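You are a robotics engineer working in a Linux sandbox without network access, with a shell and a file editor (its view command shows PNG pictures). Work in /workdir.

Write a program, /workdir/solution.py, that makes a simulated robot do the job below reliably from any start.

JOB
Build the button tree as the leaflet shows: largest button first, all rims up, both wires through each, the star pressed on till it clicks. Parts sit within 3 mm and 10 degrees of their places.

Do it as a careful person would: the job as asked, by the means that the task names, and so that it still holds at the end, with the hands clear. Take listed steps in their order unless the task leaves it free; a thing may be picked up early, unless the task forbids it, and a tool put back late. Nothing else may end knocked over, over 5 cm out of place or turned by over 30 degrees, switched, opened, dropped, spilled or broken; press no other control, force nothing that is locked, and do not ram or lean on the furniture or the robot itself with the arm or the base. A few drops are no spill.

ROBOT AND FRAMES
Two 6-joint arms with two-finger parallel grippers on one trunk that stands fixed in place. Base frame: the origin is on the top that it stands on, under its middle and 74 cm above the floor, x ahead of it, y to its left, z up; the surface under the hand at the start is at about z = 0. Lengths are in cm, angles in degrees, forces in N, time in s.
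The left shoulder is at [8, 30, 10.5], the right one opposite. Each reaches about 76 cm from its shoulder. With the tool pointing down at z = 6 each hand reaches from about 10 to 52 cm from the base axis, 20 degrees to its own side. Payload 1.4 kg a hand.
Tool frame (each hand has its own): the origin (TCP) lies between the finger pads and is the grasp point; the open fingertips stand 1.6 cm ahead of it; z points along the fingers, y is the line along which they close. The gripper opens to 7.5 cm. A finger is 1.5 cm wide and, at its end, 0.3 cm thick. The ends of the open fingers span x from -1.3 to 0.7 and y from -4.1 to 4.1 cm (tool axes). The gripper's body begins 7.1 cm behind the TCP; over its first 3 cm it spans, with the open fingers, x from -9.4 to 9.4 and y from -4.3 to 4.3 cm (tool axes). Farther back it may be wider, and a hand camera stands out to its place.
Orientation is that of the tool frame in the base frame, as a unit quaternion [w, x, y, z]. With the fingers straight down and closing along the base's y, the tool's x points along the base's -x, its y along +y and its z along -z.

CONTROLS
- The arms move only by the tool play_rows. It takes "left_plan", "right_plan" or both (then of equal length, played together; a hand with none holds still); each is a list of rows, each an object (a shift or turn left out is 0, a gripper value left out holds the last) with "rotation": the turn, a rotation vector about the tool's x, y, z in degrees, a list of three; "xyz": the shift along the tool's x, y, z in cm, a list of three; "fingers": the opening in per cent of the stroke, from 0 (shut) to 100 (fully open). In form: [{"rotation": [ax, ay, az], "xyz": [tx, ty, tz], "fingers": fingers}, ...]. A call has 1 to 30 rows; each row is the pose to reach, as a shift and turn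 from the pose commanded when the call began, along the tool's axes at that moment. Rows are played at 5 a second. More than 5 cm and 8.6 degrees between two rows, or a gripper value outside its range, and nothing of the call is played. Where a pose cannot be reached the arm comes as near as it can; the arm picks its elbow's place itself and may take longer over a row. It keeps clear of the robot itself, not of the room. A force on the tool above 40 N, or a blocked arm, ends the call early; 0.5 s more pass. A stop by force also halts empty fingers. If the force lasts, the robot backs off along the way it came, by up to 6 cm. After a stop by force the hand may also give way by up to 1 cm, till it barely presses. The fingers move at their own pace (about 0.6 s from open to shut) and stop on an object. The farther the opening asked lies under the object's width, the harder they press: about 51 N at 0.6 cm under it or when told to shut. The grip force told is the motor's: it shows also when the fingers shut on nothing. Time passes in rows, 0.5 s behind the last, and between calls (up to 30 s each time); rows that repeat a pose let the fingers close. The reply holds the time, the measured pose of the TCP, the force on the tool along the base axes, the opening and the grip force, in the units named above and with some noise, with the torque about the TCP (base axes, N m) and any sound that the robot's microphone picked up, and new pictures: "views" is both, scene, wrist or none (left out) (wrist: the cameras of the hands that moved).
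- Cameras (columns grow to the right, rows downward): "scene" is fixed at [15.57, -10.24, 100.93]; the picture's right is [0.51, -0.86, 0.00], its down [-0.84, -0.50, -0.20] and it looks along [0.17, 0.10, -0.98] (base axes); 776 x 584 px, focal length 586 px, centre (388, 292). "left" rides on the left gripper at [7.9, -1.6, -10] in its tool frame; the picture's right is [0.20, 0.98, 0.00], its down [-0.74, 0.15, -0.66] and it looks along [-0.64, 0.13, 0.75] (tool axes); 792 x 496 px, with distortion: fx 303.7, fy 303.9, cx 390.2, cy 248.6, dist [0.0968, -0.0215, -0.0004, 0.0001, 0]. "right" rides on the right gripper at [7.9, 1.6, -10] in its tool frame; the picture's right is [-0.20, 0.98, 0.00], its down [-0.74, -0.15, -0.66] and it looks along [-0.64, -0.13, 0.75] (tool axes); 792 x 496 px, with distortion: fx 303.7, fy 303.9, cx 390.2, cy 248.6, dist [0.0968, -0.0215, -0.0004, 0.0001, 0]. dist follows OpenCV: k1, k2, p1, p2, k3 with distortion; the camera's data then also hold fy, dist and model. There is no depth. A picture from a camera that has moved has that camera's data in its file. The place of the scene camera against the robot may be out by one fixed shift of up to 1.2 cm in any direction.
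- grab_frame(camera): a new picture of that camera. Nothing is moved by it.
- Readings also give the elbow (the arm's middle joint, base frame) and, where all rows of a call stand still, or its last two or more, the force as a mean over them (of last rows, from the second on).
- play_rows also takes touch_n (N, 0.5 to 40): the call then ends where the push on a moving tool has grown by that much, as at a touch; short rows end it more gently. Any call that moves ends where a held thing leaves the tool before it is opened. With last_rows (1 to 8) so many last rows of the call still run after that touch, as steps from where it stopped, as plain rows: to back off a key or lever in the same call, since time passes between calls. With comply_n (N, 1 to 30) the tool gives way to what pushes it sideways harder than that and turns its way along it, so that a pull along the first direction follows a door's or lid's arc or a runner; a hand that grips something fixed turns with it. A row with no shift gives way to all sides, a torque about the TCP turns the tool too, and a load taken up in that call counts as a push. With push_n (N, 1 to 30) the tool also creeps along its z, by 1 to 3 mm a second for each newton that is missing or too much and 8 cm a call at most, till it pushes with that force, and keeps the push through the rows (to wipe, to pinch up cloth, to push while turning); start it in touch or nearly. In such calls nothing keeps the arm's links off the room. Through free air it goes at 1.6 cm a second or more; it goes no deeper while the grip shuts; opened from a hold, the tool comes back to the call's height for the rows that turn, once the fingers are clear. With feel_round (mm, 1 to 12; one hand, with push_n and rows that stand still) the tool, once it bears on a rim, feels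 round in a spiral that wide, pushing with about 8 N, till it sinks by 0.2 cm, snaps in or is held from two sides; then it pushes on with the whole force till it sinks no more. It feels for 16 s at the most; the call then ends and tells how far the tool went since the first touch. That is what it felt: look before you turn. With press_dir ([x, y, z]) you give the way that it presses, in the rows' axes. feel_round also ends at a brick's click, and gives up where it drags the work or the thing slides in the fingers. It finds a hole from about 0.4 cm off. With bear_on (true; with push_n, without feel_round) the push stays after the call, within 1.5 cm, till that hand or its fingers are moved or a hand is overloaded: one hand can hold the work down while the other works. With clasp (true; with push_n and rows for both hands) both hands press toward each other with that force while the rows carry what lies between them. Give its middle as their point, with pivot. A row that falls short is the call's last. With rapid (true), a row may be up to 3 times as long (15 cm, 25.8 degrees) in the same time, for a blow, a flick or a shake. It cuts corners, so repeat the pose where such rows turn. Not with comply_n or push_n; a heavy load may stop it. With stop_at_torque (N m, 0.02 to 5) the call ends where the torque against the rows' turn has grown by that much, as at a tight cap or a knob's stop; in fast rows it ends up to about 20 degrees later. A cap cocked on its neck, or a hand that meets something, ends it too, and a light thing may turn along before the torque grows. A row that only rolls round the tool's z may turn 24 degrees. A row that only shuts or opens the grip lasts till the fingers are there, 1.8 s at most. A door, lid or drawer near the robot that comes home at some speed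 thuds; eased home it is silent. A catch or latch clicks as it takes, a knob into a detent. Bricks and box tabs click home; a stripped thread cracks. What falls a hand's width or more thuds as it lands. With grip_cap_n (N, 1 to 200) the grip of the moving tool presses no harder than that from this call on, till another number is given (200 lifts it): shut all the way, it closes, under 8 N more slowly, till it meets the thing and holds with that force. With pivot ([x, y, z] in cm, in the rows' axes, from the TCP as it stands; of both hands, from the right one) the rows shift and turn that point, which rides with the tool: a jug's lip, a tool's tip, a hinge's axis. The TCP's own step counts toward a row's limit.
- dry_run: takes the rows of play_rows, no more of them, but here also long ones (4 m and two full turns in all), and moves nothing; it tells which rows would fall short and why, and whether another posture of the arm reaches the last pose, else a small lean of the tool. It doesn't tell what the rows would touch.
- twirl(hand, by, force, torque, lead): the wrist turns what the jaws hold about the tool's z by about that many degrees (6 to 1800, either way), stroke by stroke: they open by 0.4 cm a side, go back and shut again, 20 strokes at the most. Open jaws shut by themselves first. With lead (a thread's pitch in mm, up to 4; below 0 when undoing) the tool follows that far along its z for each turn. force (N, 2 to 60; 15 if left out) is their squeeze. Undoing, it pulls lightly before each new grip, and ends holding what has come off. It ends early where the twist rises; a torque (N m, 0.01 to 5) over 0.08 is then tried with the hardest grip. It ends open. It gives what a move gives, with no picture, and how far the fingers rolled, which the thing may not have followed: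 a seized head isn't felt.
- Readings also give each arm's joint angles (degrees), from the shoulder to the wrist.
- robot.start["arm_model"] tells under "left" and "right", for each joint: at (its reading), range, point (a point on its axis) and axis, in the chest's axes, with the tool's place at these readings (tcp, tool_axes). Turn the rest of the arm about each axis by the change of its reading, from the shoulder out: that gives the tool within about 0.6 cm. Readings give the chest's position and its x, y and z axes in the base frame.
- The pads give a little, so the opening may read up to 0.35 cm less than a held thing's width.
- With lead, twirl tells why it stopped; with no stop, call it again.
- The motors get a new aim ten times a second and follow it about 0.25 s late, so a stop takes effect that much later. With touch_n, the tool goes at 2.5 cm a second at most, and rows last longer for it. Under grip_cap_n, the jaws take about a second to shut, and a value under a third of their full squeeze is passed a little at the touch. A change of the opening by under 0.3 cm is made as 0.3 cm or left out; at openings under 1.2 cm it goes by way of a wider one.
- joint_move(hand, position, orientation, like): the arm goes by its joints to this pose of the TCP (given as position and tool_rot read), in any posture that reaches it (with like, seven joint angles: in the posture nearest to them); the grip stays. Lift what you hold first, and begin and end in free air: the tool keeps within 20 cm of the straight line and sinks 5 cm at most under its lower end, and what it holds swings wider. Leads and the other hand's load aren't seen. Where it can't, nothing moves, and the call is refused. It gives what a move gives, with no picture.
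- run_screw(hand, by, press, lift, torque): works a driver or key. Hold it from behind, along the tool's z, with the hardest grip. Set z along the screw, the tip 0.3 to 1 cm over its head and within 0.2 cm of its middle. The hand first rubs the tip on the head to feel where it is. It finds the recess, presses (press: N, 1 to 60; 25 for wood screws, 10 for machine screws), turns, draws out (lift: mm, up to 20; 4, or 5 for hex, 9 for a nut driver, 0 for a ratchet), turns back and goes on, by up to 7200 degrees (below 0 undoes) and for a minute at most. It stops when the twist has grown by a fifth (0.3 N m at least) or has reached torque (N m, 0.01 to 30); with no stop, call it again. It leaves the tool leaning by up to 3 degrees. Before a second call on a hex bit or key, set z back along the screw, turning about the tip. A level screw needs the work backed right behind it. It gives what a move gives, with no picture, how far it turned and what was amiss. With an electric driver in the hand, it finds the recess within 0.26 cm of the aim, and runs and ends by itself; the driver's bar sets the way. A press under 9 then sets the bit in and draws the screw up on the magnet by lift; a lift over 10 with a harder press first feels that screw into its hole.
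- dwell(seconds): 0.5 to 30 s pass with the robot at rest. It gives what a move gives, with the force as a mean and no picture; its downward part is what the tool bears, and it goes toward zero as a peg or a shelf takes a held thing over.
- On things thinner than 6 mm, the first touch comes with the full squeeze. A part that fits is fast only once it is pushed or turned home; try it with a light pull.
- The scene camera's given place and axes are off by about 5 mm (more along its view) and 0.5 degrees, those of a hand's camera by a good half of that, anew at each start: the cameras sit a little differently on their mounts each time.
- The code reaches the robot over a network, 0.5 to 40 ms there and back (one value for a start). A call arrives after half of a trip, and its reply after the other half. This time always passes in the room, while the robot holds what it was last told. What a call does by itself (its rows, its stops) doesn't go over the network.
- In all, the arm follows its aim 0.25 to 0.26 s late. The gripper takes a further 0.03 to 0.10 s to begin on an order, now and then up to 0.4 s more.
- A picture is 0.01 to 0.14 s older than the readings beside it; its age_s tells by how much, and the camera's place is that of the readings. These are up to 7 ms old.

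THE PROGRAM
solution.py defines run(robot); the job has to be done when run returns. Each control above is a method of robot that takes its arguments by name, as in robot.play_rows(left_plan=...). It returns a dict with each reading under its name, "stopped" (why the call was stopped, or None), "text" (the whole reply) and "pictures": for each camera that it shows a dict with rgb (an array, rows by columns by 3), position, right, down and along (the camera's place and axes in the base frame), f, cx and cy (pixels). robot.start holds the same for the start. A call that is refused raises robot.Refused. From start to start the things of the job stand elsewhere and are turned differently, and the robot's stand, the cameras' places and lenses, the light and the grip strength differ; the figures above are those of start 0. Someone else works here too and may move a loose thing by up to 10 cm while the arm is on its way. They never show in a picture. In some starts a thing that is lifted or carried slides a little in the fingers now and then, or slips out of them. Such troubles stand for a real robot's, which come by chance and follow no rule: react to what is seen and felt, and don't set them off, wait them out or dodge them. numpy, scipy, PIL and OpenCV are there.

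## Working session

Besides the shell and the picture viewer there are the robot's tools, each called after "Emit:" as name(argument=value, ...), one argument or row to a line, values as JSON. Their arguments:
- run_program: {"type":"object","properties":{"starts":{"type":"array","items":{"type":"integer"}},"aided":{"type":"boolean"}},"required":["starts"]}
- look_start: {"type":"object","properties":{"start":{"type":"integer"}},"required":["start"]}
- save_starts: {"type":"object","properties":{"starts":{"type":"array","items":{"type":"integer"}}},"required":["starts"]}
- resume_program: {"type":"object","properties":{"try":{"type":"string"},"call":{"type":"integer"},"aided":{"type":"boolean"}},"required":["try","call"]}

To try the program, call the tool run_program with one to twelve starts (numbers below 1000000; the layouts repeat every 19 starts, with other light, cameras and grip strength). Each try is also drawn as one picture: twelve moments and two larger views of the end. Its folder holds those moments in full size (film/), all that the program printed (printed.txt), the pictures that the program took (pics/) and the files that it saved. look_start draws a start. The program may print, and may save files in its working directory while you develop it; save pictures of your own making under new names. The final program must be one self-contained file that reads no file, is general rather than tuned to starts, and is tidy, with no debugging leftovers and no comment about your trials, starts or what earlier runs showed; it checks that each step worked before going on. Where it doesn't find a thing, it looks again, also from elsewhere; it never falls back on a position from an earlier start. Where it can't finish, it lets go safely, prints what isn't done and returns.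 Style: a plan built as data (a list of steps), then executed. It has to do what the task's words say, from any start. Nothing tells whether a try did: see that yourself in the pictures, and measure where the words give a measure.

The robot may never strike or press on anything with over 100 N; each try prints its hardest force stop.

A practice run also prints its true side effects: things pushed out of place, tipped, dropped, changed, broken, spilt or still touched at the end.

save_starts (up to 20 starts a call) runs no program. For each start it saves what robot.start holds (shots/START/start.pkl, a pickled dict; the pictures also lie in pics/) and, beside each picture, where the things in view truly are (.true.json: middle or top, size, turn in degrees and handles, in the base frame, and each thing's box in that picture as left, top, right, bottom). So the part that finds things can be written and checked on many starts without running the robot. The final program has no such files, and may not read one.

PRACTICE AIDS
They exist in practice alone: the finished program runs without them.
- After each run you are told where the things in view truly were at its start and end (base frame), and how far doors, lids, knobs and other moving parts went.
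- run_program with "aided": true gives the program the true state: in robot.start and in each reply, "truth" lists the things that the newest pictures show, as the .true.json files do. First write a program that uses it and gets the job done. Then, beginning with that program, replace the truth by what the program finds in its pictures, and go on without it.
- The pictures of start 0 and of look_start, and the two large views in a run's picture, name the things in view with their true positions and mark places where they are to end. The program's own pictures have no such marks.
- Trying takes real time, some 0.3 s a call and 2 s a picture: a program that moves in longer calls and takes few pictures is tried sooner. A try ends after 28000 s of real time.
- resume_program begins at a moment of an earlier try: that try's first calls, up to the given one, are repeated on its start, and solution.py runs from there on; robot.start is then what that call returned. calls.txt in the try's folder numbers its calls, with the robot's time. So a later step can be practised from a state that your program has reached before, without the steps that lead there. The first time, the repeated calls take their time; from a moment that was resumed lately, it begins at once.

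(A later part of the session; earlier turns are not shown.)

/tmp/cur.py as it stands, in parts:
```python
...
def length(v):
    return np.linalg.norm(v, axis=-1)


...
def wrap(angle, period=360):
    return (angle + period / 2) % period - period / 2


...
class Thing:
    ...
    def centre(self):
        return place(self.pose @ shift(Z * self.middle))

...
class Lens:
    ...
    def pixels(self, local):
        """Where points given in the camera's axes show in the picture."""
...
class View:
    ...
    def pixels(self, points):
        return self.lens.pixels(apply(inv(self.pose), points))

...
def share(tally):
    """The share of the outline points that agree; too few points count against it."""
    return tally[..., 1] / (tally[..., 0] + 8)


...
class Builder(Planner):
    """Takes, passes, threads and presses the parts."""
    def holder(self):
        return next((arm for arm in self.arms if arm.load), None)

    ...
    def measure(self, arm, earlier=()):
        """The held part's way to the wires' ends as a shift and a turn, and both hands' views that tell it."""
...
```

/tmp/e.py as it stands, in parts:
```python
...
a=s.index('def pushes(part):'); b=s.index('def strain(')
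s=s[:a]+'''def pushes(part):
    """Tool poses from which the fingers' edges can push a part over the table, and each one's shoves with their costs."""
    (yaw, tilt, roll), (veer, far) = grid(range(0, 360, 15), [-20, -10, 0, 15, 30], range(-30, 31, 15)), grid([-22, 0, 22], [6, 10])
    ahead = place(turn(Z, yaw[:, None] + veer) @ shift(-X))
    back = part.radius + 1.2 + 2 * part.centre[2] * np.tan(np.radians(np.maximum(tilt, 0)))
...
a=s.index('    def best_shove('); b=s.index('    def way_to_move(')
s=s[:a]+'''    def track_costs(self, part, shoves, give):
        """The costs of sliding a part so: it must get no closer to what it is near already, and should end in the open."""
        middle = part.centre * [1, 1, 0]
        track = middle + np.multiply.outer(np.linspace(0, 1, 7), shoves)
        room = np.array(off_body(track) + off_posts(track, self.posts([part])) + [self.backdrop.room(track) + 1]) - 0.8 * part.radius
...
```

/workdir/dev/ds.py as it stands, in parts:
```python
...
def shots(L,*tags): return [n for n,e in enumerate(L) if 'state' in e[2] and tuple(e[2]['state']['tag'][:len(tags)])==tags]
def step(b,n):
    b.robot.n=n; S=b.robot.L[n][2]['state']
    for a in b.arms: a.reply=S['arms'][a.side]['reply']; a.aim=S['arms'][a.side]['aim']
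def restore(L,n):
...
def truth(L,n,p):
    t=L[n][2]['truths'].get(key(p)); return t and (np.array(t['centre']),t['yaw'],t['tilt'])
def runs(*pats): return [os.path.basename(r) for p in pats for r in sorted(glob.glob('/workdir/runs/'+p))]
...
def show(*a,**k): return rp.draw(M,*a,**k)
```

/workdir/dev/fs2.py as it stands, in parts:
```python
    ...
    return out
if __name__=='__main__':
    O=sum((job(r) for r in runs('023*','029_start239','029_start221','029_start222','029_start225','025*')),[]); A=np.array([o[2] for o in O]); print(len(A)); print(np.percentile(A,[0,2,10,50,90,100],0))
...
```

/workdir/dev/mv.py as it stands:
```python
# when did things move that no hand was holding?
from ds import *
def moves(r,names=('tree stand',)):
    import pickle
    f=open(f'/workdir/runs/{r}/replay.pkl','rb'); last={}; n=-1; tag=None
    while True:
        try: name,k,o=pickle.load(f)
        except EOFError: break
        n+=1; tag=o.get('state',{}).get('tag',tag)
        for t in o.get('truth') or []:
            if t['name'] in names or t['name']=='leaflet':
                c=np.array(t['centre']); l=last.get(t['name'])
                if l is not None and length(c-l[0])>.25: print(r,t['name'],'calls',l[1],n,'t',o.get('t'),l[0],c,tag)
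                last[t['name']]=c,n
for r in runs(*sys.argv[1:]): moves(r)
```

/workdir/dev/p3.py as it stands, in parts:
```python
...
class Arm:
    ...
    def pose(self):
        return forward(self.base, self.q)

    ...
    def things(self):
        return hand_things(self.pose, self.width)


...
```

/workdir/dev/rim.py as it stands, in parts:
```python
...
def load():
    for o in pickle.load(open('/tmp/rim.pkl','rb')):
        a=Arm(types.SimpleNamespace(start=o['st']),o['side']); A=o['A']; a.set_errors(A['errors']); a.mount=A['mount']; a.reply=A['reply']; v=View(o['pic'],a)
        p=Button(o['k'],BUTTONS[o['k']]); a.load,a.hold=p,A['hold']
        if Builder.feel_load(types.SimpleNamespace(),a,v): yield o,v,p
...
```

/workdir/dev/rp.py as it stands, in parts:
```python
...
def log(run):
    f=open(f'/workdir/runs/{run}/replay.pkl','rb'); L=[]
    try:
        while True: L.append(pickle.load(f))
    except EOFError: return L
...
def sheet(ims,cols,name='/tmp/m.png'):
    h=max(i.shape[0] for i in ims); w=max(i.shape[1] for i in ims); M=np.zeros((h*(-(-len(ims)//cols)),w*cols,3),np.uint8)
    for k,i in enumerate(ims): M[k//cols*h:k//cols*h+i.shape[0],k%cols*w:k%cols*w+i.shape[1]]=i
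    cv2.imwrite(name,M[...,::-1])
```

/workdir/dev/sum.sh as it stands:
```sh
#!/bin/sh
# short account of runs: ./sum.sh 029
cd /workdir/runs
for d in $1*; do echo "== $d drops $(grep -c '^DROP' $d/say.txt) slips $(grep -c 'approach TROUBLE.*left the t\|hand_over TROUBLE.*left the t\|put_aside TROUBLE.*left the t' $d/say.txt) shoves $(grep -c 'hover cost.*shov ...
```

Emit:
run_program(
  starts=[304,305,306,307,308,309,310,311,312,315],
  aided=true,
)

```text
start 304: the program ran to its end; ended at 764 s after 695 calls; force stops 0; side effects: none; picture: runs/030_start304/film.png
truly, at the start (base frame, cm): tree stand middle [20.7, 1.7, 6.4], turned 138.0 degrees; coat button middle [37.4, -15.0, 0.4], turned 80.0 degrees; coat button middle [38.2, 12.8, 0.4], turned -137.0 degrees; coat button middle [49.8, 20.4, 0.4], turned -172.0 degrees; coat button middle [25.8, -11.7, 0.4], turned 49.0 degrees; coat button middle [24.1, 20.3, 0.4], turned -93.0 degrees; coat button middle [35.5, -3.4, 0.4], turned 117.0 degrees; coat button middle [35.0, 21.6, 0.4], turned 11.0 degrees; tree star middle [12.2, -15.6, 0.9], turned 144.0 degrees; stock box middle [66.5, -32.5, 4.1], turned -90.0 degrees; stock box middle [66.5, 39.5, 4.1], turned -90.0 degrees; leaflet middle [66.3, 8.5, 13.3], turned -88.0 degrees; stock box middle [66.5, -52.5, 4.1], turned -90.0 degrees
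truly, at the end (base frame, cm): tree stand middle [28.9, 0.6, 6.4], turned 135.0 degrees; coat button middle [28.8, 0.6, 6.6], turned 134.0 degrees; coat button middle [28.9, 0.6, 7.4], turned 136.0 degrees; coat button middle [28.9, 0.7, 8.2], turned 135.0 degrees; coat button middle [28.9, 0.6, 9.0], turned 136.0 degrees; coat button middle [28.9, 0.6, 9.8], turned 133.0 degrees; coat button middle [28.9, 0.6, 10.6], turned 135.0 degrees; coat button middle [28.9, 0.6, 11.4], turned 133.0 degrees; tree star middle [28.9, 0.6, 14.1], turned 133.0 degrees; stock box middle [66.5, -32.5, 4.1], turned -90.0 degrees; stock box middle [66.5, 39.5, 4.1], turned -90.0 degrees; cottage roof middle [24.0, 74.5, 4.5], turned -90.0 degrees; stock box middle [66.5, -52.5, 4.1], turned -90.0 degrees
thread the 5.8 cm button: the stand is not where it was
thread the 5.3 cm button: the left arm was stopped: out of reach
thread the 2.6 cm button: the left arm was stopped: stopped in row 7 (left hand): the held thing left the tool; the commanded pose is now the measured one
press the star on: the right arm was stopped: stopped in row 6 (right hand): the held thing left the tool; the commanded pose is now the measured one
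The button tree is built.

start 305: the program ran to its end; ended at 543 s after 535 calls; force stops 0; side effects: none; picture: runs/030_start305/film.png
truly, at the start (base frame, cm): tree stand middle [39.2, 2.0, 6.4], turned -8.0 degrees; coat button middle [37.5, -24.8, 0.4], turned 88.0 degrees; coat button middle [25.6, -7.5, 0.4], turned 70.0 degrees; coat button middle [42.7, 19.8, 0.4], turned 14.0 degrees; coat button middle [12.7, -10.7, 0.4], turned 23.0 degrees; coat button middle [34.3, 25.3, 0.4], turned -178.0 degrees; coat button middle [48.1, -9.0, 0.4], turned -135.0 degrees; coat button middle [50.9, 1.3, 0.4], turned 151.0 degrees; tree star middle [33.2, -14.9, 0.9], turned -175.0 degrees; stock box middle [66.5, -32.5, 4.1], turned -90.0 degrees; stock box middle [66.5, 39.5, 4.1], turned -90.0 degrees; leaflet middle [66.0, 7.3, 13.3], turned -84.0 degrees; stock box middle [66.5, -52.5, 4.1], turned -90.0 degrees
truly, at the end (base frame, cm): tree stand middle [39.2, 2.0, 6.4], turned -9.0 degrees; coat button middle [39.2, 2.0, 6.6], turned 172.0 degrees; coat button middle [39.3, 2.0, 7.4], turned 174.0 degrees; coat button middle [39.2, 2.0, 8.2], turned -9.0 degrees; coat button middle [39.3, 2.0, 9.0], turned 172.0 degrees; coat button middle [39.2, 2.0, 9.8], turned 172.0 degrees; coat button middle [39.2, 2.0, 10.6], turned 173.0 degrees; coat button middle [39.2, 2.0, 11.4], turned 173.0 degrees; tree star middle [39.2, 2.0, 14.1], turned 172.0 degrees; cottage roof middle [24.0, 74.5, 4.5], turned -90.0 degrees; stock box middle [66.5, 39.5, 4.1], turned -90.0 degrees; stock box middle [66.5, -32.5, 4.1], turned -90.0 degrees
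The button tree is built.

start 306: the program ran to its end; ended at 629 s after 551 calls; force stops 0; side effects: none; picture: runs/030_start306/film.png
truly, at the start (base frame, cm): tree stand middle [39.3, 5.4, 6.4], turned -69.0 degrees; coat button middle [38.2, -18.9, 0.4], turned 150.0 degrees; coat button middle [33.0, -7.3, 0.4], turned 97.0 degrees; coat button middle [42.3, 28.2, 0.4], turned 29.0 degrees; coat button middle [23.2, -2.7, 0.4], turned 107.0 degrees; coat button middle [23.2, 24.7, 0.4], turned -167.0 degrees; coat button middle [45.7, -11.8, 0.4], turned 18.0 degrees; coat button middle [14.4, 11.0, 0.4], turned 90.0 degrees; tree star middle [12.8, -21.5, 0.9], turned -13.0 degrees; stock box middle [66.5, 34.5, 4.1], turned -90.0 degrees; stock box middle [66.5, -37.5, 4.1], turned -90.0 degrees; leaflet middle [62.4, -4.5, 13.3], turned -93.0 degrees; stock box middle [66.5, -57.5, 4.1], turned -90.0 degrees; gable panel middle [45.4, 70.4, 4.4], turned -90.0 degrees
truly, at the end (base frame, cm): tree stand middle [44.3, 12.4, 6.4], turned -67.0 degrees; coat button middle [44.3, 12.4, 6.6], turned 113.0 degrees; coat button middle [44.3, 12.5, 7.4], turned 112.0 degrees; coat button middle [44.4, 12.4, 8.2], turned -68.0 degrees; coat button middle [44.3, 12.4, 9.0], turned 112.0 degrees; coat button middle [44.3, 12.5, 9.8], turned 112.0 degrees; coat button middle [44.3, 12.5, 10.6], turned 118.0 degrees; coat button middle [44.4, 12.4, 11.4], turned 113.0 degrees; tree star middle [44.3, 12.4, 14.1], turned 116.0 degrees; stock box middle [66.5, -37.5, 4.1], turned -90.0 degrees; stock box middle [66.5, 34.5, 4.1], turned -90.0 degrees
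The button tree is built.

start 307: the program ran to its end; ended at 589 s after 543 calls; force stops 0; side effects: none; picture: runs/030_start307/film.png
truly, at the start (base frame, cm): tree stand middle [14.1, 7.0, 6.4], turned -164.0 degrees; coat button middle [44.8, -20.9, 0.4], turned 151.0 degrees; coat button middle [31.6, 17.2, 0.4], turned 177.0 degrees; coat button middle [46.0, 23.8, 0.4], turned -67.0 degrees; coat button middle [31.9, -13.4, 0.4], turned 66.0 degrees; coat button middle [19.8, 16.8, 0.4], turned -5.0 degrees; coat button middle [32.8, -5.7, 0.4], turned 77.0 degrees; coat button middle [42.4, 9.9, 0.4], turned 12.0 degrees; tree star middle [22.0, -23.5, 0.9], turned 34.0 degrees; stock box middle [66.5, -32.5, 4.1], turned -90.0 degrees; stock box middle [66.5, 39.5, 4.1], turned -90.0 degrees; stock box middle [66.5, -52.5, 4.1], turned -90.0 degrees; leaflet middle [61.9, 0.7, 13.3], turned -93.0 degrees
truly, at the end (base frame, cm): tree stand middle [14.1, 7.0, 6.4], turned -164.0 degrees; coat button middle [14.1, 7.0, 6.6], turned -165.0 degrees; coat button middle [14.1, 7.0, 7.4], turned -165.0 degrees; coat button middle [14.1, 7.0, 8.2], turned -164.0 degrees; coat button middle [14.0, 6.9, 9.0], turned 14.0 degrees; coat button middle [14.2, 7.0, 9.8], turned 14.0 degrees; coat button middle [14.1, 7.0, 10.6], turned 15.0 degrees; coat button middle [14.1, 7.0, 11.4], turned 17.0 degrees; tree star middle [14.1, 7.0, 14.1], turned -165.0 degrees; stock box middle [66.5, 39.5, 4.1], turned -90.0 degrees; stock box middle [66.5, -32.5, 4.1], turned -90.0 degrees; cottage roof middle [24.0, 74.5, 4.5], turned -90.0 degrees
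thread the 3.8 cm button: the 3.8 cm button is not before the fingers
thread the 3.2 cm button: the left arm was stopped: stopped in row 9 (left hand): the held thing left the tool; the commanded pose is now the measured one
The button tree is built.

start 308: the program ran to its end; ended at 552 s after 564 calls; force stops 0; side effects: none; picture: runs/030_start308/film.png
truly, at the start (base frame, cm): tree stand middle [39.6, 7.8, 6.4], turned -139.0 degrees; coat button middle [35.9, -20.3, 0.4], turned 74.0 degrees; coat button middle [15.7, 6.7, 0.4], turned 10.0 degrees; coat button middle [32.0, 23.9, 0.4], turned 73.0 degrees; coat button middle [32.9, -3.7, 0.4], turned -19.0 degrees; coat button middle [23.6, 20.7, 0.4], turned 11.0 degrees; coat button middle [19.1, -0.4, 0.4], turned 57.0 degrees; coat button middle [24.3, 3.3, 0.4], turned -6.0 degrees; tree star middle [23.7, -11.7, 0.9], turned -166.0 degrees; stock box middle [61.5, 34.5, 4.1], turned -90.0 degrees; stock box middle [61.5, -37.5, 4.1], turned -90.0 degrees; leaflet middle [59.6, -1.1, 13.3], turned -88.0 degrees; stock box middle [61.5, -57.5, 4.1], turned -90.0 degrees; gable panel middle [40.4, 70.4, 4.4], turned -90.0 degrees
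truly, at the end (base frame, cm): tree stand middle [39.6, 7.8, 6.4], turned -139.0 degrees; coat button middle [39.6, 7.8, 6.6], turned 42.0 degrees; coat button middle [39.6, 7.8, 7.4], turned 42.0 degrees; coat button middle [39.5, 7.8, 8.2], turned 41.0 degrees; coat button middle [39.6, 7.9, 9.0], turned 41.0 degrees; coat button middle [39.6, 7.8, 9.8], turned 42.0 degrees; coat button middle [39.6, 7.8, 10.6], turned 44.0 degrees; coat button middle [39.7, 7.8, 11.4], turned 41.0 degrees; tree star middle [39.6, 7.8, 14.1], turned 40.0 degrees; stock box middle [61.5, 34.5, 4.1], turned -90.0 degrees; cottage roof middle [19.0, 69.5, 4.5], turned -90.0 degrees; stock box middle [61.5, -37.5, 4.1], turned -90.0 degrees; gable panel middle [40.4, 70.4, 4.4], turned -90.0 degrees
The button tree is built.

start 309: the program ran to its end; ended at 628 s after 597 calls; force stops 1, the hardest at 41 N; side effects: none; picture: runs/030_start309/film.png
truly, at the start (base frame, cm): tree stand middle [36.8, 12.1, 6.4], turned 87.0 degrees; coat button middle [36.9, -6.9, 0.4], turned 132.0 degrees; coat button middle [26.4, 19.4, 0.4], turned -155.0 degrees; coat button middle [38.7, 42.3, 0.4], turned 67.0 degrees; coat button middle [16.2, -1.4, 0.4], turned 163.0 degrees; coat button middle [15.9, 26.5, 0.4], turned 12.0 degrees; coat button middle [47.8, 5.1, 0.4], turned -153.0 degrees; coat button middle [41.1, 28.3, 0.4], turned -115.0 degrees; tree star middle [24.7, -19.2, 0.9], turned 127.0 degrees; stock box middle [66.5, -22.5, 4.1], turned -90.0 degrees; stock box middle [66.5, -42.5, 4.1], turned -90.0 degrees; leaflet middle [67.6, 15.2, 13.3], turned -91.0 degrees; stock box middle [66.5, 49.5, 4.1], turned -90.0 degrees
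truly, at the end (base frame, cm): tree stand middle [36.8, 12.0, 6.4], turned 87.0 degrees; coat button middle [36.8, 12.1, 6.6], turned 86.0 degrees; coat button middle [36.8, 12.1, 7.4], turned -93.0 degrees; coat button middle [36.8, 12.0, 8.2], turned -95.0 degrees; coat button middle [36.8, 12.1, 9.0], turned -92.0 degrees; coat button middle [36.8, 12.0, 9.8], turned -95.0 degrees; coat button middle [36.8, 12.0, 10.6], turned -94.0 degrees; coat button middle [36.8, 12.0, 11.4], turned -94.0 degrees; tree star middle [36.8, 12.0, 14.1], turned 87.0 degrees; stock box middle [66.5, -42.5, 4.1], turned -90.0 degrees; stock box middle [66.5, -22.5, 4.1], turned -90.0 degrees; stock box middle [66.5, 49.5, 4.1], turned -90.0 degrees
thread the 5.3 cm button: the 5.3 cm button is not before the fingers
thread the 5.3 cm button: the left arm was stopped: stopped in row 7 (left hand): the held thing left the tool; the commanded pose is now the measured one
thread the 3.8 cm button: the left arm was stopped: stopped in row 22 (left hand): the held thing left the tool; the commanded pose is now the measured one
press the star on: the left arm was stopped: stopped in row 1 (left hand): the force on the tool passed its limit at 41 N (the readings are from after the stop); the commanded pose is now the measured one
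The button tree is built.

start 310: the program ran to its end; ended at 1027 s after 912 calls; force stops 0; side effects: bt button6 on the floor; picture: runs/030_start310/film.png
truly, at the start (base frame, cm): tree stand middle [31.1, 4.5, 6.4], turned -50.0 degrees; coat button middle [35.9, -12.5, 0.4], turned -19.0 degrees; coat button middle [14.7, 19.6, 0.4], turned 105.0 degrees; coat button middle [43.0, 30.1, 0.4], turned 161.0 degrees; coat button middle [26.8, -9.4, 0.4], turned -170.0 degrees; coat button middle [36.0, 28.7, 0.4], turned 4.0 degrees; coat button middle [45.9, -1.3, 0.4], turned -20.0 degrees; coat button middle [34.5, 16.0, 0.4], turned -73.0 degrees; tree star middle [15.7, -2.4, 0.9], turned -159.0 degrees; stock box middle [66.5, -27.5, 4.1], turned -90.0 degrees; stock box middle [66.5, 44.5, 4.1], turned -90.0 degrees; leaflet middle [61.5, 5.9, 13.3], turned -92.0 degrees; stock box middle [66.5, -47.5, 4.1], turned -90.0 degrees
truly, at the end (base frame, cm): tree stand middle [31.1, 4.6, 6.4], turned -50.0 degrees; coat button middle [31.2, 4.6, 6.6], turned -50.0 degrees; coat button middle [31.1, 4.7, 7.4], turned -49.0 degrees; coat button middle [31.1, 4.6, 8.2], turned 130.0 degrees; coat button middle [31.1, 4.7, 9.0], turned 131.0 degrees; coat button middle [31.1, 4.7, 9.8], turned -49.0 degrees; coat button middle [34.5, 16.0, 0.4], turned -73.0 degrees; tree star middle [15.5, -2.3, 0.9], turned -162.0 degrees; stock box middle [66.5, -27.5, 4.1], turned -90.0 degrees; stock box middle [66.5, -47.5, 4.1], turned -90.0 degrees; stock box middle [66.5, 44.5, 4.1], turned -90.0 degrees
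thread the 5.3 cm button: the right arm was stopped: out of reach
thread the 5.3 cm button: the left arm was stopped: out of reach
thread the 3.2 cm button: the 3.2 cm button and the wires do not show clearly
thread the 3.2 cm button: the 3.2 cm button and the wires do not show clearly
thread the 3.2 cm button: the 3.2 cm button and the wires do not show clearly
thread the 3.2 cm button: the 3.2 cm button has shifted in the fingers
thread the 3.2 cm button: the 3.2 cm button and the wires do not show clearly
thread the 3.2 cm button: the 3.2 cm button and the wires do not show clearly
thread the 3.2 cm button: the 3.2 cm button and the wires do not show clearly
thread the 3.2 cm button: the 3.2 cm button and the wires do not show clearly
thread the 3.2 cm button: the 3.2 cm button is not on its seat
thread the 3.2 cm button: the 3.2 cm button does not stay in sight
Not done: thread the 3.2 cm button; thread the 2.6 cm button; press the star on; move the hands clear

start 311: the program ran to its end; ended at 538 s after 517 calls; force stops 0; side effects: none; picture: runs/030_start311/film.png
truly, at the start (base frame, cm): tree stand middle [26.4, 5.7, 6.4], turned 137.0 degrees; coat button middle [39.5, -18.5, 0.4], turned -128.0 degrees; coat button middle [25.4, 23.9, 0.4], turned 180.0 degrees; coat button middle [31.1, 39.0, 0.4], turned 155.0 degrees; coat button middle [20.6, -6.2, 0.4], turned 1.0 degrees; coat button middle [13.9, 34.9, 0.4], turned 109.0 degrees; coat button middle [42.2, 1.6, 0.4], turned 76.0 degrees; coat button middle [43.1, 12.2, 0.4], turned -150.0 degrees; stock box middle [61.5, -27.5, 4.1], turned -90.0 degrees; stock box middle [61.5, 44.5, 4.1], turned -90.0 degrees; leaflet middle [57.4, 7.3, 13.3], turned -89.0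 degrees; stock box middle [61.5, -47.5, 4.1], turned -90.0 degrees
truly, at the end (base frame, cm): tree stand middle [26.4, 5.7, 6.4], turned 137.0 degrees; coat button middle [26.4, 5.7, 6.6], turned -43.0 degrees; coat button middle [26.3, 5.7, 7.4], turned 136.0 degrees; coat button middle [26.3, 5.7, 8.2], turned 136.0 degrees; coat button middle [26.4, 5.8, 9.0], turned -43.0 degrees; coat button middle [26.4, 5.7, 9.8], turned -43.0 degrees; coat button middle [26.3, 5.7, 10.6], turned 136.0 degrees; coat button middle [26.4, 5.7, 11.4], turned 136.0 degrees; tree star middle [26.4, 5.7, 14.1], turned 139.0 degrees; stock box middle [61.5, -27.5, 4.1], turned -90.0 degrees; stock box middle [61.5, 44.5, 4.1], turned -90.0 degrees; stock box middle [61.5, -47.5, 4.1], turned -90.0 degrees; leaflet middle [57.4, 7.3, 13.3], turned -89.0 degrees
The button tree is built.

start 312: the program ran to its end; ended at 631 s after 633 calls; force stops 0; side effects: none; picture: runs/030_start312/film.png
truly, at the start (base frame, cm): tree stand middle [42.8, -16.9, 6.4], turned 50.0 degrees; coat button middle [33.6, -33.6, 0.4], turned -152.0 degrees; coat button middle [34.9, 8.5, 0.4], turned 36.0 degrees; coat button middle [35.6, 24.5, 0.4], turned 103.0 degrees; coat button middle [22.0, -22.0, 0.4], turned 122.0 degrees; coat button middle [8.9, 4.4, 0.4], turned -28.0 degrees; coat button middle [30.0, -7.7, 0.4], turned -63.0 degrees; coat button middle [45.0, -5.5, 0.4], turned 10.0 degrees; tree star middle [12.9, -22.5, 0.9], turned -86.0 degrees; stock box middle [66.5, 29.5, 4.1], turned -90.0 degrees; stock box middle [66.5, -42.5, 4.1], turned -90.0 degrees; leaflet middle [64.2, -6.5, 13.3], turned -83.0 degrees; gable panel middle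 [45.4, 65.4, 4.4], turned -90.0 degrees; stock box middle [66.5, -62.5, 4.1], turned -90.0 degrees
truly, at the end (base frame, cm): tree stand middle [42.8, -16.9, 6.4], turned 50.0 degrees; coat button middle [42.8, -16.9, 6.6], turned -128.0 degrees; coat button middle [42.8, -16.9, 7.4], turned 51.0 degrees; coat button middle [42.8, -16.9, 8.2], turned 47.0 degrees; coat button middle [42.8, -16.9, 9.0], turned 51.0 degrees; coat button middle [42.8, -16.8, 9.8], turned -130.0 degrees; coat button middle [42.8, -16.9, 10.6], turned -130.0 degrees; coat button middle [42.8, -16.9, 11.4], turned 52.0 degrees; tree star middle [42.8, -16.9, 14.1], turned 49.0 degrees; stock box middle [66.5, 29.5, 4.1], turned -90.0 degrees; stock box middle [66.5, -42.5, 4.1], turned -90.0 degrees
thread the 3.2 cm button: the left arm was stopped: out of reach
The button tree is built.

start 315: the program ran to its end; ended at 666 s after 581 calls; force stops 0; side effects: none; picture: runs/030_start315/film.png
truly, at the start (base frame, cm): tree stand middle [32.6, 10.9, 6.4], turned 144.0 degrees; coat button middle [20.3, -12.8, 0.4], turned 160.0 degrees; coat button middle [17.0, 36.5, 0.4], turned -67.0 degrees; coat button middle [9.3, -3.4, 0.4], turned -59.0 degrees; coat button middle [16.1, 17.3, 0.4], turned -28.0 degrees; coat button middle [22.8, -2.6, 0.4], turned -76.0 degrees; coat button middle [35.1, -5.6, 0.4], turned -17.0 degrees; tree star middle [3.0, -16.1, 0.9], turned -178.0 degrees; stock box middle [56.5, -32.5, 4.1], turned -90.0 degrees; stock box middle [56.5, 39.5, 4.1], turned -90.0 degrees; leaflet middle [51.9, 2.8, 13.3], turned -91.0 degrees; stock box middle [56.5, -52.5, 4.1], turned -90.0 degrees
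truly, at the end (base frame, cm): tree stand middle [32.6, 10.9, 6.4], turned 144.0 degrees; coat button middle [32.6, 10.9, 6.6], turned 144.0 degrees; coat button middle [32.6, 10.9, 7.4], turned 144.0 degrees; coat button middle [32.6, 10.9, 8.2], turned 143.0 degrees; coat button middle [32.6, 10.9, 9.0], turned 143.0 degrees; coat button middle [32.6, 10.9, 9.8], turned -37.0 degrees; coat button middle [32.6, 10.9, 10.6], turned -37.0 degrees; coat button middle [32.6, 10.8, 11.4], turned -39.0 degrees; tree star middle [32.6, 10.9, 14.1], turned 147.0 degrees; stock box middle [56.5, 39.5, 4.1], turned -90.0 degrees; stock box middle [56.5, -32.5, 4.1], turned -90.0 degrees; stock box middle [56.5, -52.5, 4.1], turned -90.0 degrees; leaflet middle [51.9, 2.8, 13.3], turned -91.0 degrees; gable panel middle [35.4, 75.4, 4.4], turned -90.0 degrees; cottage roof middle [14.0, 74.5, 4.5], turned -90.0 degrees
The button tree is built.
```

```bash
cd /workdir/dev; ./sum.sh 030; export OMP_NUM_THREADS=1; python3 mv.py '030*' | cut -c1-160
```

```text
== 030_start304 drops 0 slips 1 shoves 2 seated 0 0 0 0 0 0 0 0  end t 763.5 calls 695 cpu 75.3
== 030_start305 drops 0 slips 0 shoves 0 seated 0 0 0 0 0 0 0 0  end t 543.3 calls 535 cpu 53.7
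== 030_start306 drops 0 slips 0 shoves 1 seated 0 0 0 0 0 0 0 0  end t 628.8 calls 551 cpu 56.9
== 030_start307 drops 0 slips 1 shoves 0 seated 0 0 0 0 0 0 0 0  end t 588.9 calls 543 cpu 52.3
== 030_start308 drops 0 slips 0 shoves 0 seated 0 0 0 0 0 0 0 0  end t 552.0 calls 564 cpu 51.9
== 030_start309 drops 0 slips 2 shoves 0 seated 0 0 0 0 0 0 0 0  end t 628.0 calls 597 cpu 66.9
== 030_start310 drops 0 slips 0 shoves 0 seated 0 0 0 0 0  end t 1026.7 calls 912 cpu 130
== 030_start311 drops 0 slips 0 shoves 1 seated 0 0 0 0 0 0 0 0  end t 538.4 calls 517 cpu 54.8
== 030_start312 drops 0 slips 0 shoves 0 seated 0 0 0 0 0 0 0 0  end t 631.4 calls 633 cpu 55.4
== 030_start315 drops 0 slips 0 shoves 1 seated 0 0 0 0 0 0 0 0  end t 666.3 calls 581 cpu 75.0
030_start304 tree stand calls 33 34 t 71.4 [20.7  1.7  6.4] [28.9  0.6  6.4] ['inspect', 'fetch', 'carry_out']
030_start306 tree stand calls 1 2 t 5.9 [39.3  5.4  6.4] [43.9 11.9  6.5] None
030_start306 tree stand calls 2 3 t None [43.9 11.9  6.5] [44.3 12.5  6.4] ['view_of', 'survey', 'carry_out', 'run']
```

```bash
cd /workdir/dev
grep -n "3.2 cm" ../runs/030_start310/say.txt | head -1; grep -v pin_stand ../runs/030_start310/say.txt | awk '/close_in 3.2/{f=1} f' | cut -c1-165 | head -64
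```

```text
10:  3.2 cm button: e[0.41 0.26] z0.00 yaw e-1
[401s #356-367 cpu0.1] close_in 3.2 cm button right w 4.99 at [45.98 -1.47  1.77] tilt 25 q [ 34.  39. -14.  47.  18. -42.] 3.2 cm button: e[0.15 0.25] z0.05 yaw e-1
[404s #370-370 cpu0.0] feel_load True seen 0.86 hold [0.52 0.   1.78] w 3.04 tilt 2.3 3.2 cm button: e[0.1  0.15] z3.99 yaw e1 truth (array([46. , -1.3,  4.3]), -20.
[416s #370-379 cpu0.5] approach 
   #381 way [-0.46 -0.16 -1.68] spin [0.4 3.3 1.9] sh [0.56 0.8  0.14 0.5 ] true way [0. 0.] z 15.3 yaw 2 tilt 2 F [-0.8 -1.6 -1.7] 
   #388 way [ 0.29  0.06 -1.37] spin [-0.3 -0.5  8.6] sh [0.52 0.81 0.48 0.58] true way [0.4 0. ] z 14.7 yaw 1 tilt 1 F [-1.3 -2.3 -1.1] 
[425s #395] thread TROUBLE the 3.2 cm button and the wires do not show clearly
[426s #395-396 cpu0.0] recover 
[426s #397-397 cpu0.0] feel_load True seen 0.43 hold [-0.02  0.01  2.35] w 3.04 tilt 17.3 3.2 cm button: e[0.64 0.88] z16.58 yaw e-5 truth (array([31. ,  4.6, 17.2])
[434s #397-403 cpu0.4] approach 
   #405 way [-0.05  0.12 -1.97] spin [-6.9 -6.3 -0.1] sh [0.57 0.87 0.22 0.53] true way [0.5 0.8] z 15.2 yaw -8 tilt 19 F [2.2 2.1 0.9] 
   #412 way [ 0.01  0.03 -1.  ] spin [-3.6 -1.8  1. ] sh [0.59 0.84 0.16 0.68] true way [0.5 0.7] z 14.2 yaw -8 tilt 15 F [1.2 0.5 1.5] 
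   #419 way [-0.55 -0.36 -0.07] spin [ 2.9  3.2 -0.2] sh [0.57 0.79 0.15 0.56] true way [0.4 0.6] z 13.6 yaw -9 tilt 13 F [ 1.  -0.4 -0.2] 
[444s #422] thread TROUBLE the 3.2 cm button and the wires do not show clearly
[446s #422-423 cpu0.0] recover 
[446s #424-424 cpu0.0] feel_load True seen 0.43 hold [-0.48 -0.    2.69] w 3.04 tilt 2.4 3.2 cm button: e[1.09 1.25] z16.75 yaw e-9 truth (array([30.7,  3.5, 17.1]),
[465s #424-435 cpu2.4] put_aside 
[468s #435-438 cpu0.9] hover cost 1.5 right shove None
[479s #438-451 cpu0.1] close_in 3.2 cm button right w 5.04 at [26.3  15.47  1.77] tilt 25 q [ 69.  39. -13.  41.  -9.  21.] 3.2 cm button: e[0.16 0.23] z0.24 yaw e-1
[482s #454-454 cpu0.0] feel_load True seen 0.85 hold [ 0.56 -0.03  1.8 ] w 3.04 tilt 0.7 3.2 cm button: e[0.13 0.26] z4.04 yaw e-1 truth (array([26.3, 15.4,  4.1]), 
[499s #454-461 cpu0.9] approach 
   #463 way [ 0.1   0.15 -1.86] spin [ 0.9  0.1 -1.5] sh [0.56 0.81 0.27 0.65] true way [0.1 0. ] z 15.1 yaw -1 tilt 0 F [-0.7 -0.1 -1.5] 
   #467 way [-0.14 -0.2  -0.78] spin [-0.7  0.9  5.8] sh [0.53 0.8  0.33 0.66] true way [ 0.  -0.2] z 14.1 yaw 0 tilt 1 F [0.9 3.1 0.9] 
[503s #471] thread TROUBLE the 3.2 cm button and the wires do not show clearly
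[505s #471-472 cpu0.0] recover 
[505s #473-473 cpu0.0] feel_load True seen 0.42 hold [-0.12 -0.04  2.66] w 3.04 tilt 18.7 3.2 cm button: e[0.91 1.07] z16.66 yaw e-6 truth (array([31. ,  4.5, 17.5])
[516s #473-481 cpu0.4] approach 
[516s #483] thread TROUBLE the 3.2 cm button has shifted in the fingers
[517s #483-484 cpu0.0] recover 
[517s #485-485 cpu0.0] feel_load True seen 0.40 hold [-0.29  0.25  2.71] w 3.04 tilt 7.2 3.2 cm button: e[0.54 1.5 ] z17.38 yaw e-8 truth (array([30.8,  3.6, 17.7]),
[532s #485-496 cpu2.4] put_aside 
[539s #496-501 cpu1.9] hover cost 0.7 right shove None
[546s #501-509 cpu0.1] close_in 3.2 cm button right w 5.04 at [35.29 -9.37  1.77] tilt 25 q [ 33.  12.  26.  37.  20. -52.] 3.2 cm button: e[-0.05  0.23] z-0.09 yaw 
[549s #512-512 cpu0.0] feel_load True seen 0.57 hold [0.1  0.21 1.76] w 3.03 tilt 16.4 3.2 cm button: e[-0.16  0.42] z4.18 yaw e1 truth (array([35.3, -8.9,  4.4]), -
[559s #512-517 cpu0.5] approach 
[559s #519] thread TROUBLE the 3.2 cm button and the wires do not show clearly
[560s #519-520 cpu0.0] recover 
[560s #521-521 cpu0.0] feel_load True seen 0.46 hold [-0.16  0.18  2.08] w 3.03 tilt 4.1 3.2 cm button: e[0.69 0.74] z17.10 yaw e1 truth (array([31.1,  4.5, 17.1]), 
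[568s #521-529 cpu0.4] approach 
   #531 way [ 0.62  0.41 -1.9 ] spin [ 2.5 -1.4  1.8] sh [0.59 0.79 0.25 0.67] true way [0.6 0.7] z 14.9 yaw 0 tilt 13 F [0.8 2.5 0.7] 
   #538 way [ 0.22  0.15 -1.08] spin [-1.2 -1.7  0.6] sh [0.54 0.76 0.31 0.67] true way [0.  0.2] z 14.0 yaw -2 tilt 16 F [-1.  -0.5 -0.1] 
   #545 way [-0.18  0.07 -0.43] spin [0.9 1.3 0.4] sh [0.49 0.76 0.25 0.66] true way [-0.4  0.1] z 13.4 yaw -3 tilt 16 F [-1.9 -1.9  9.5] 
   #552 way [-0.16  0.02 -0.43] spin [0.3 1.7 0.7] sh [0.42 0.72 0.3  0.67] true way [-0.4  0. ] z 13.4 yaw -2 tilt 17 F [-2.8 -5.3  4.1] 
   #559 way [-0.12  0.01 -0.43] spin [0.6 2.5 0.9] sh [0.49 0.73 0.3  0.67] true way [-0.4  0.1] z 13.4 yaw -2 tilt 17 F [ 0.9 -0.9  6.9] 
   #566 way [-0.07 -0.01 -0.42] spin [0.3 2.6 1.4] sh [0.45 0.73 0.33 0.65] true way [-0.3  0.1] z 13.4 yaw -2 tilt 18 F [ 1.5 -0.6  5.9] 
   #567 true way [-0.3  0.1] z 13.4 yaw -2 tilt 18 F [ 1.5 -1.6  8. ] 
   #568 true way [-0.3  0. ] z 13.4 yaw -2 tilt 18 F [-0.3 -2.6 10.1] 
   #569 true way [-0.3  0. ] z 13.4 yaw -2 tilt 19 F [-0.6 -3.7 11.7] 
[592s #571] thread TROUBLE the 3.2 cm button and the wires do not show clearly
[594s #571-573 cpu0.0] recover 
[594s #574-574 cpu0.0] feel_load True seen 0.46 hold [-0.03  0.23  1.86] w 3.03 tilt 1.7 3.2 cm button: e[0.54 0.58] z16.41 yaw e-1 truth (array([30.4,  3.8, 16.4]),
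[594s #573-574 cpu0.1] inspect relief [[7.0, 10.2, 3.7, 2.7, 2.7], []] above True
[617s #574-590 cpu2.6] put_aside 
[621s #590-593 cpu1.1] hover cost 0.8 right shove None
[630s #593-605 cpu0.1] close_in 3.2 cm button right w 4.96 at [23.31 15.27  1.77] tilt 25 q [ 73.  37. -11.  42. -13.  31.] 3.2 cm button: e[0.27 0.12] z0.34 yaw e-0
[633s #608-608 cpu0.0] feel_load True seen 0.72 hold [ 0.61 -0.02  1.69] w 3.04 tilt 1.5 3.2 cm button: e[0.18 0.18] z4.34 yaw e-0 truth (array([23.2, 15.2,  4.3]), 
[650s #608-615 cpu0.9] approach 
   #617 way [ 0.    0.27 -2.18] spin [21.1 -2.8  0.1] sh [0.52 0.83 0.26 0.53] true way [-0.1  0.2] z 15.2 yaw 0 tilt 1 F [ 0.1 -0.9  0.2] 
[655s #624] thread TROUBLE the 3.2 cm button and the wires do not show clearly
[657s #624-625 cpu0.0] recover 
[657s #626-626 cpu0.0] feel_load False seen 0.30 hold [0.45 0.19 1.62] w 3.04 tilt 3.9 3.2 cm button: e[0.36 0.66] z17.57 yaw e-1 truth (array([31.3,  5. , 17.7]), -
[671s #626-635 cpu2.7] put_aside 
[677s #635-638 cpu2.0] hover cost 1.3 right shove None
[684s #638-645 cpu0.1] close_in 3.2 cm button right w 5.05 at [35.09 -7.74  1.77] tilt 25 q [ 38.  11.  28.  28.   7. -16.] 3.2 cm button: e[0.09 0.24] z-0.08 yaw e-
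[687s #648-648 cpu0.0] feel_load True seen 0.67 hold [ 0.53 -0.03  1.73] w 3.04 tilt 1.2 3.2 cm button: e[0.12 0.1 ] z4.07 yaw e-0 truth (array([35.4, -7.5,  4.4]), 
```

```bash
cd /workdir/dev; export OMP_NUM_THREADS=1; cat > c1.py <<'E'
from ds import *
L=log('030_start310'); ims=[]
for n in (380,394,462):
    b=restore(L,n+1); b.robot.n=n; a=b.holder()
    try: print(b.measure(a)[:2])
    except Trouble as e: print(e)
    own,side,t=b.debug; print(share(t).ravel())
    ims+=[show(v,[a.load,b.stand],a.things(),size=400,box=np.r_[v.pixels(a.load.centre[None])[0]-70,v.pixels(a.load.centre[None])[0]+70]) for v in (own,side)]
    if n==380: raw=[np.clip(v.image,0,255).astype(np.uint8)[::2,::2] for v in (own,side)]
rp.sheet([raw[0]]+ims[::2]+[raw[1]]+ims[1::2],4)
E
python3 c1.py 2>&1 | cut -c1-200
```

```text
(array([-0.46, -0.16, -1.68]), array([0.4 , 3.29, 1.92]))
[0.56 0.8  0.14 0.5 ]
(array([ 0.14,  0.09, -1.21]), array([21.79, -0.31,  0.96]))
[0.52 0.83 0.22 0.58]
(array([ 0.1 ,  0.15, -1.86]), array([ 0.94,  0.06, -1.52]))
[0.56 0.81 0.27 0.65]
```

View /tmp/m.png

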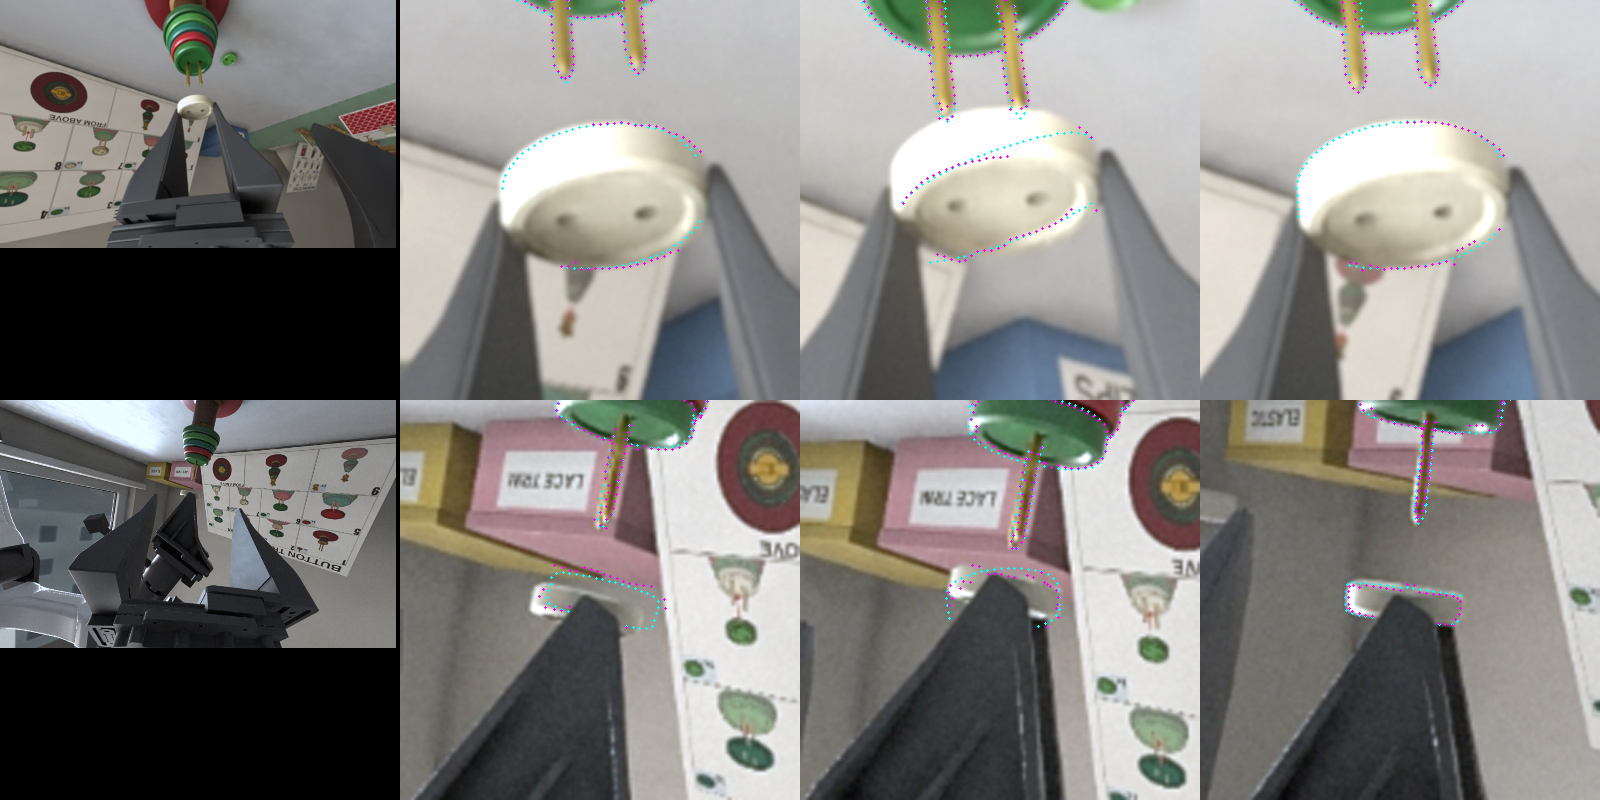

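```bash
cd /workdir/dev; export OMP_NUM_THREADS=1
cat > mb.py <<'E'
# replay bench for Builder.measure: python3 mb.py mk RUNS.. | python3 mb.py run [sizes]
from ds import *
import multiprocessing as mp
def mk(r):
    L=log(r); ns=shots(L,'measure'); seqs=[]; 
    if not ns or not L[ns[0]][2].get('truths'): return
    grabs=[n for n,e in enumerate(L) if 'state' in e[2]]
    for i,n in enumerate(grabs):
        if n in ns:
            if grabs[i-1] in ns: seqs[-1].append(n)
            else: seqs.append([n])
    for s in seqs:
        S=L[s[0]][2]['state']; k=[a['load'] for a in S['arms'].values() if a['load']][0]
        pickle.dump([L[0]]+[L[n] for n in s],open(f'/workdir/mb/{r}_{s[0]}_{str(k).replace(" ","")}.pkl','wb'))
def job(f):
    L=pickle.load(open(f,'rb')); b=restore(L,1); a=b.holder(); p=a.load; views=(); out=[]
    for n in range(1,len(L)-1,2):
        step(b,n+1); b.robot.n=n; t,st=truth(L,n+1,p),truth(L,n+1,b.stand)
        try:
            way,spin,views=b.measure(a,views)
            c=b.stand.centre-p.centre-(st[0]-t[0]); tilt=np.degrees(np.arccos(min(1,p.pose[2,2])))
            out.append([length(c[:2]),abs(p.centre[2]-t[0][2]),abs(tilt-t[2]),abs(wrap(spin[2]-st[1]+t[1],180)),*share(b.debug[2].sum(0))])
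        except Trouble: out.append([np.nan]*6)
    return os.path.basename(f)[:-4],np.array(out)
if __name__=='__main__':
    if sys.argv[1]=='mk':
        os.makedirs('/workdir/mb',exist_ok=True); [mk(r) for r in runs(*sys.argv[2:])]
    else:
        F=sorted(f for k in (sys.argv[2:] or ['']) for f in glob.glob(f'/workdir/mb/*{k}.pkl')); R=mp.Pool(2).map(job,F,1)
        for k in sorted({n.split('_')[-1] for n,_ in R}):
            A=np.vstack([o for n,o in R if n.endswith(k)]); bad=np.isnan(A[:,0]); G=A[~bad]
            print(k,len(A),'fail',bad.sum(),'gross',((G[:,0]>.25)|(G[:,2]>6)|(G[:,3]>6)).sum(),'xy',np.percentile(G[:,0],[50,90,99]),'z',np.percentile(G[:,1],[90]),'tilt',np.percentile(G[:,2],[50,90,99]).round(1),'yaw',np.percentile(G[:,3],[90,99]).round(1),'sh',np.percentile(G[:,4],[2,10,50]))
        print([(n[:-4],int(np.isnan(o[:,0]).sum()),int(((o[:,0]>.25)|(o[:,2]>6)|(o[:,3]>6)).sum())) for n,o in R if not((o[:,0]<=.25)&(o[:,2]<=6)&(o[:,3]<=6)).all()][:22])
E
python3 mb.py mk '02[3-5]*' '029*' '030*'; ls ../mb | wc -l; du -sh ../mb; time python3 mb.py run
```

```text
271
4.1G	../mbmultiprocessing.pool.RemoteTraceback: 
"""
Traceback (most recent call last):
ValueError: not enough values to unpack (expected 2, got 0)

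During handling of the above exception, another exception occurred:

Traceback (most recent call last):
  File "/workdir/dev/mb.py", line 20, in job
    way,spin,views=b.measure(a,views)
                   ~~~~~~~~~^^^^^^^^^
  File "/tmp/cur.py", line 1626, in measure
    if not self.feel_load(arm, own, [stand]):
           ~~~~~~~~~~~~~~^^^^^^^^^^^^^^^^^^^
  File "/tmp/cur.py", line 1526, in feel_load
    seen = share(fit([view], {part: part.held_doubt}, around, (20, 10, 5, 3)))[0, 0]
                 ~~~^^^^^^^^^^^^^^^^^^^^^^^^^^^^^^^^^^^^^^^^^^^^^^^^^^^^^^^^^
  File "/tmp/cur.py", line 611, in fit
    view.matches.update({thing: edges(view, thing, hiding, reach) | view.holes.get(thing, {}) for thing in doubts})
                                ~~~~~^^^^^^^^^^^^^^^^^^^^^^^^^^^^
  File "/tmp/cur.py", line 550, in edges
    points, pixels, normals = outline(view.lens, eye, thing, solid, around) if solid.colour else ([],) * 3
                              ~~~~~~~^^^^^^^^^^^^^^^^^^^^^^^^^^^^^^^^^^^^^^
  File "/tmp/cur.py", line 538, in outline
    good[good] = (in_sight(eye, world, [other for other in around if other is not thing])
                  ~~~~~~~~^^^^^^^^^^^^^^^^^^^^^^^^^^^^^^^^^^^^^^^^^^^^^^^^^^^^^^^^^^^^^^^
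  File "/tmp/cur.py", line 417, in in_sight
    back = inv(thing.pose)
numpy.linalg.LinAlgError: 0-dimensional array given. Array must be at least two-dimensional
"""

The above exception was the direct cause of the following exception:

Traceback (most recent call last):
  File "/workdir/dev/mb.py", line 29, in <module>
    F=sorted(f for k in (sys.argv[2:] or ['']) for f in glob.glob(f'/workdir/mb/*{k}.pkl')); R=mp.Pool(2).map(job,F,1)
                                                                                               ~~~~~~~~~~~~~~^^^^^^^^^
numpy.linalg.LinAlgError: 0-dimensional array given. Array must be at least two-dimensional

real	3m15.775s
user	6m22.947s
sys	0m3.865s
```

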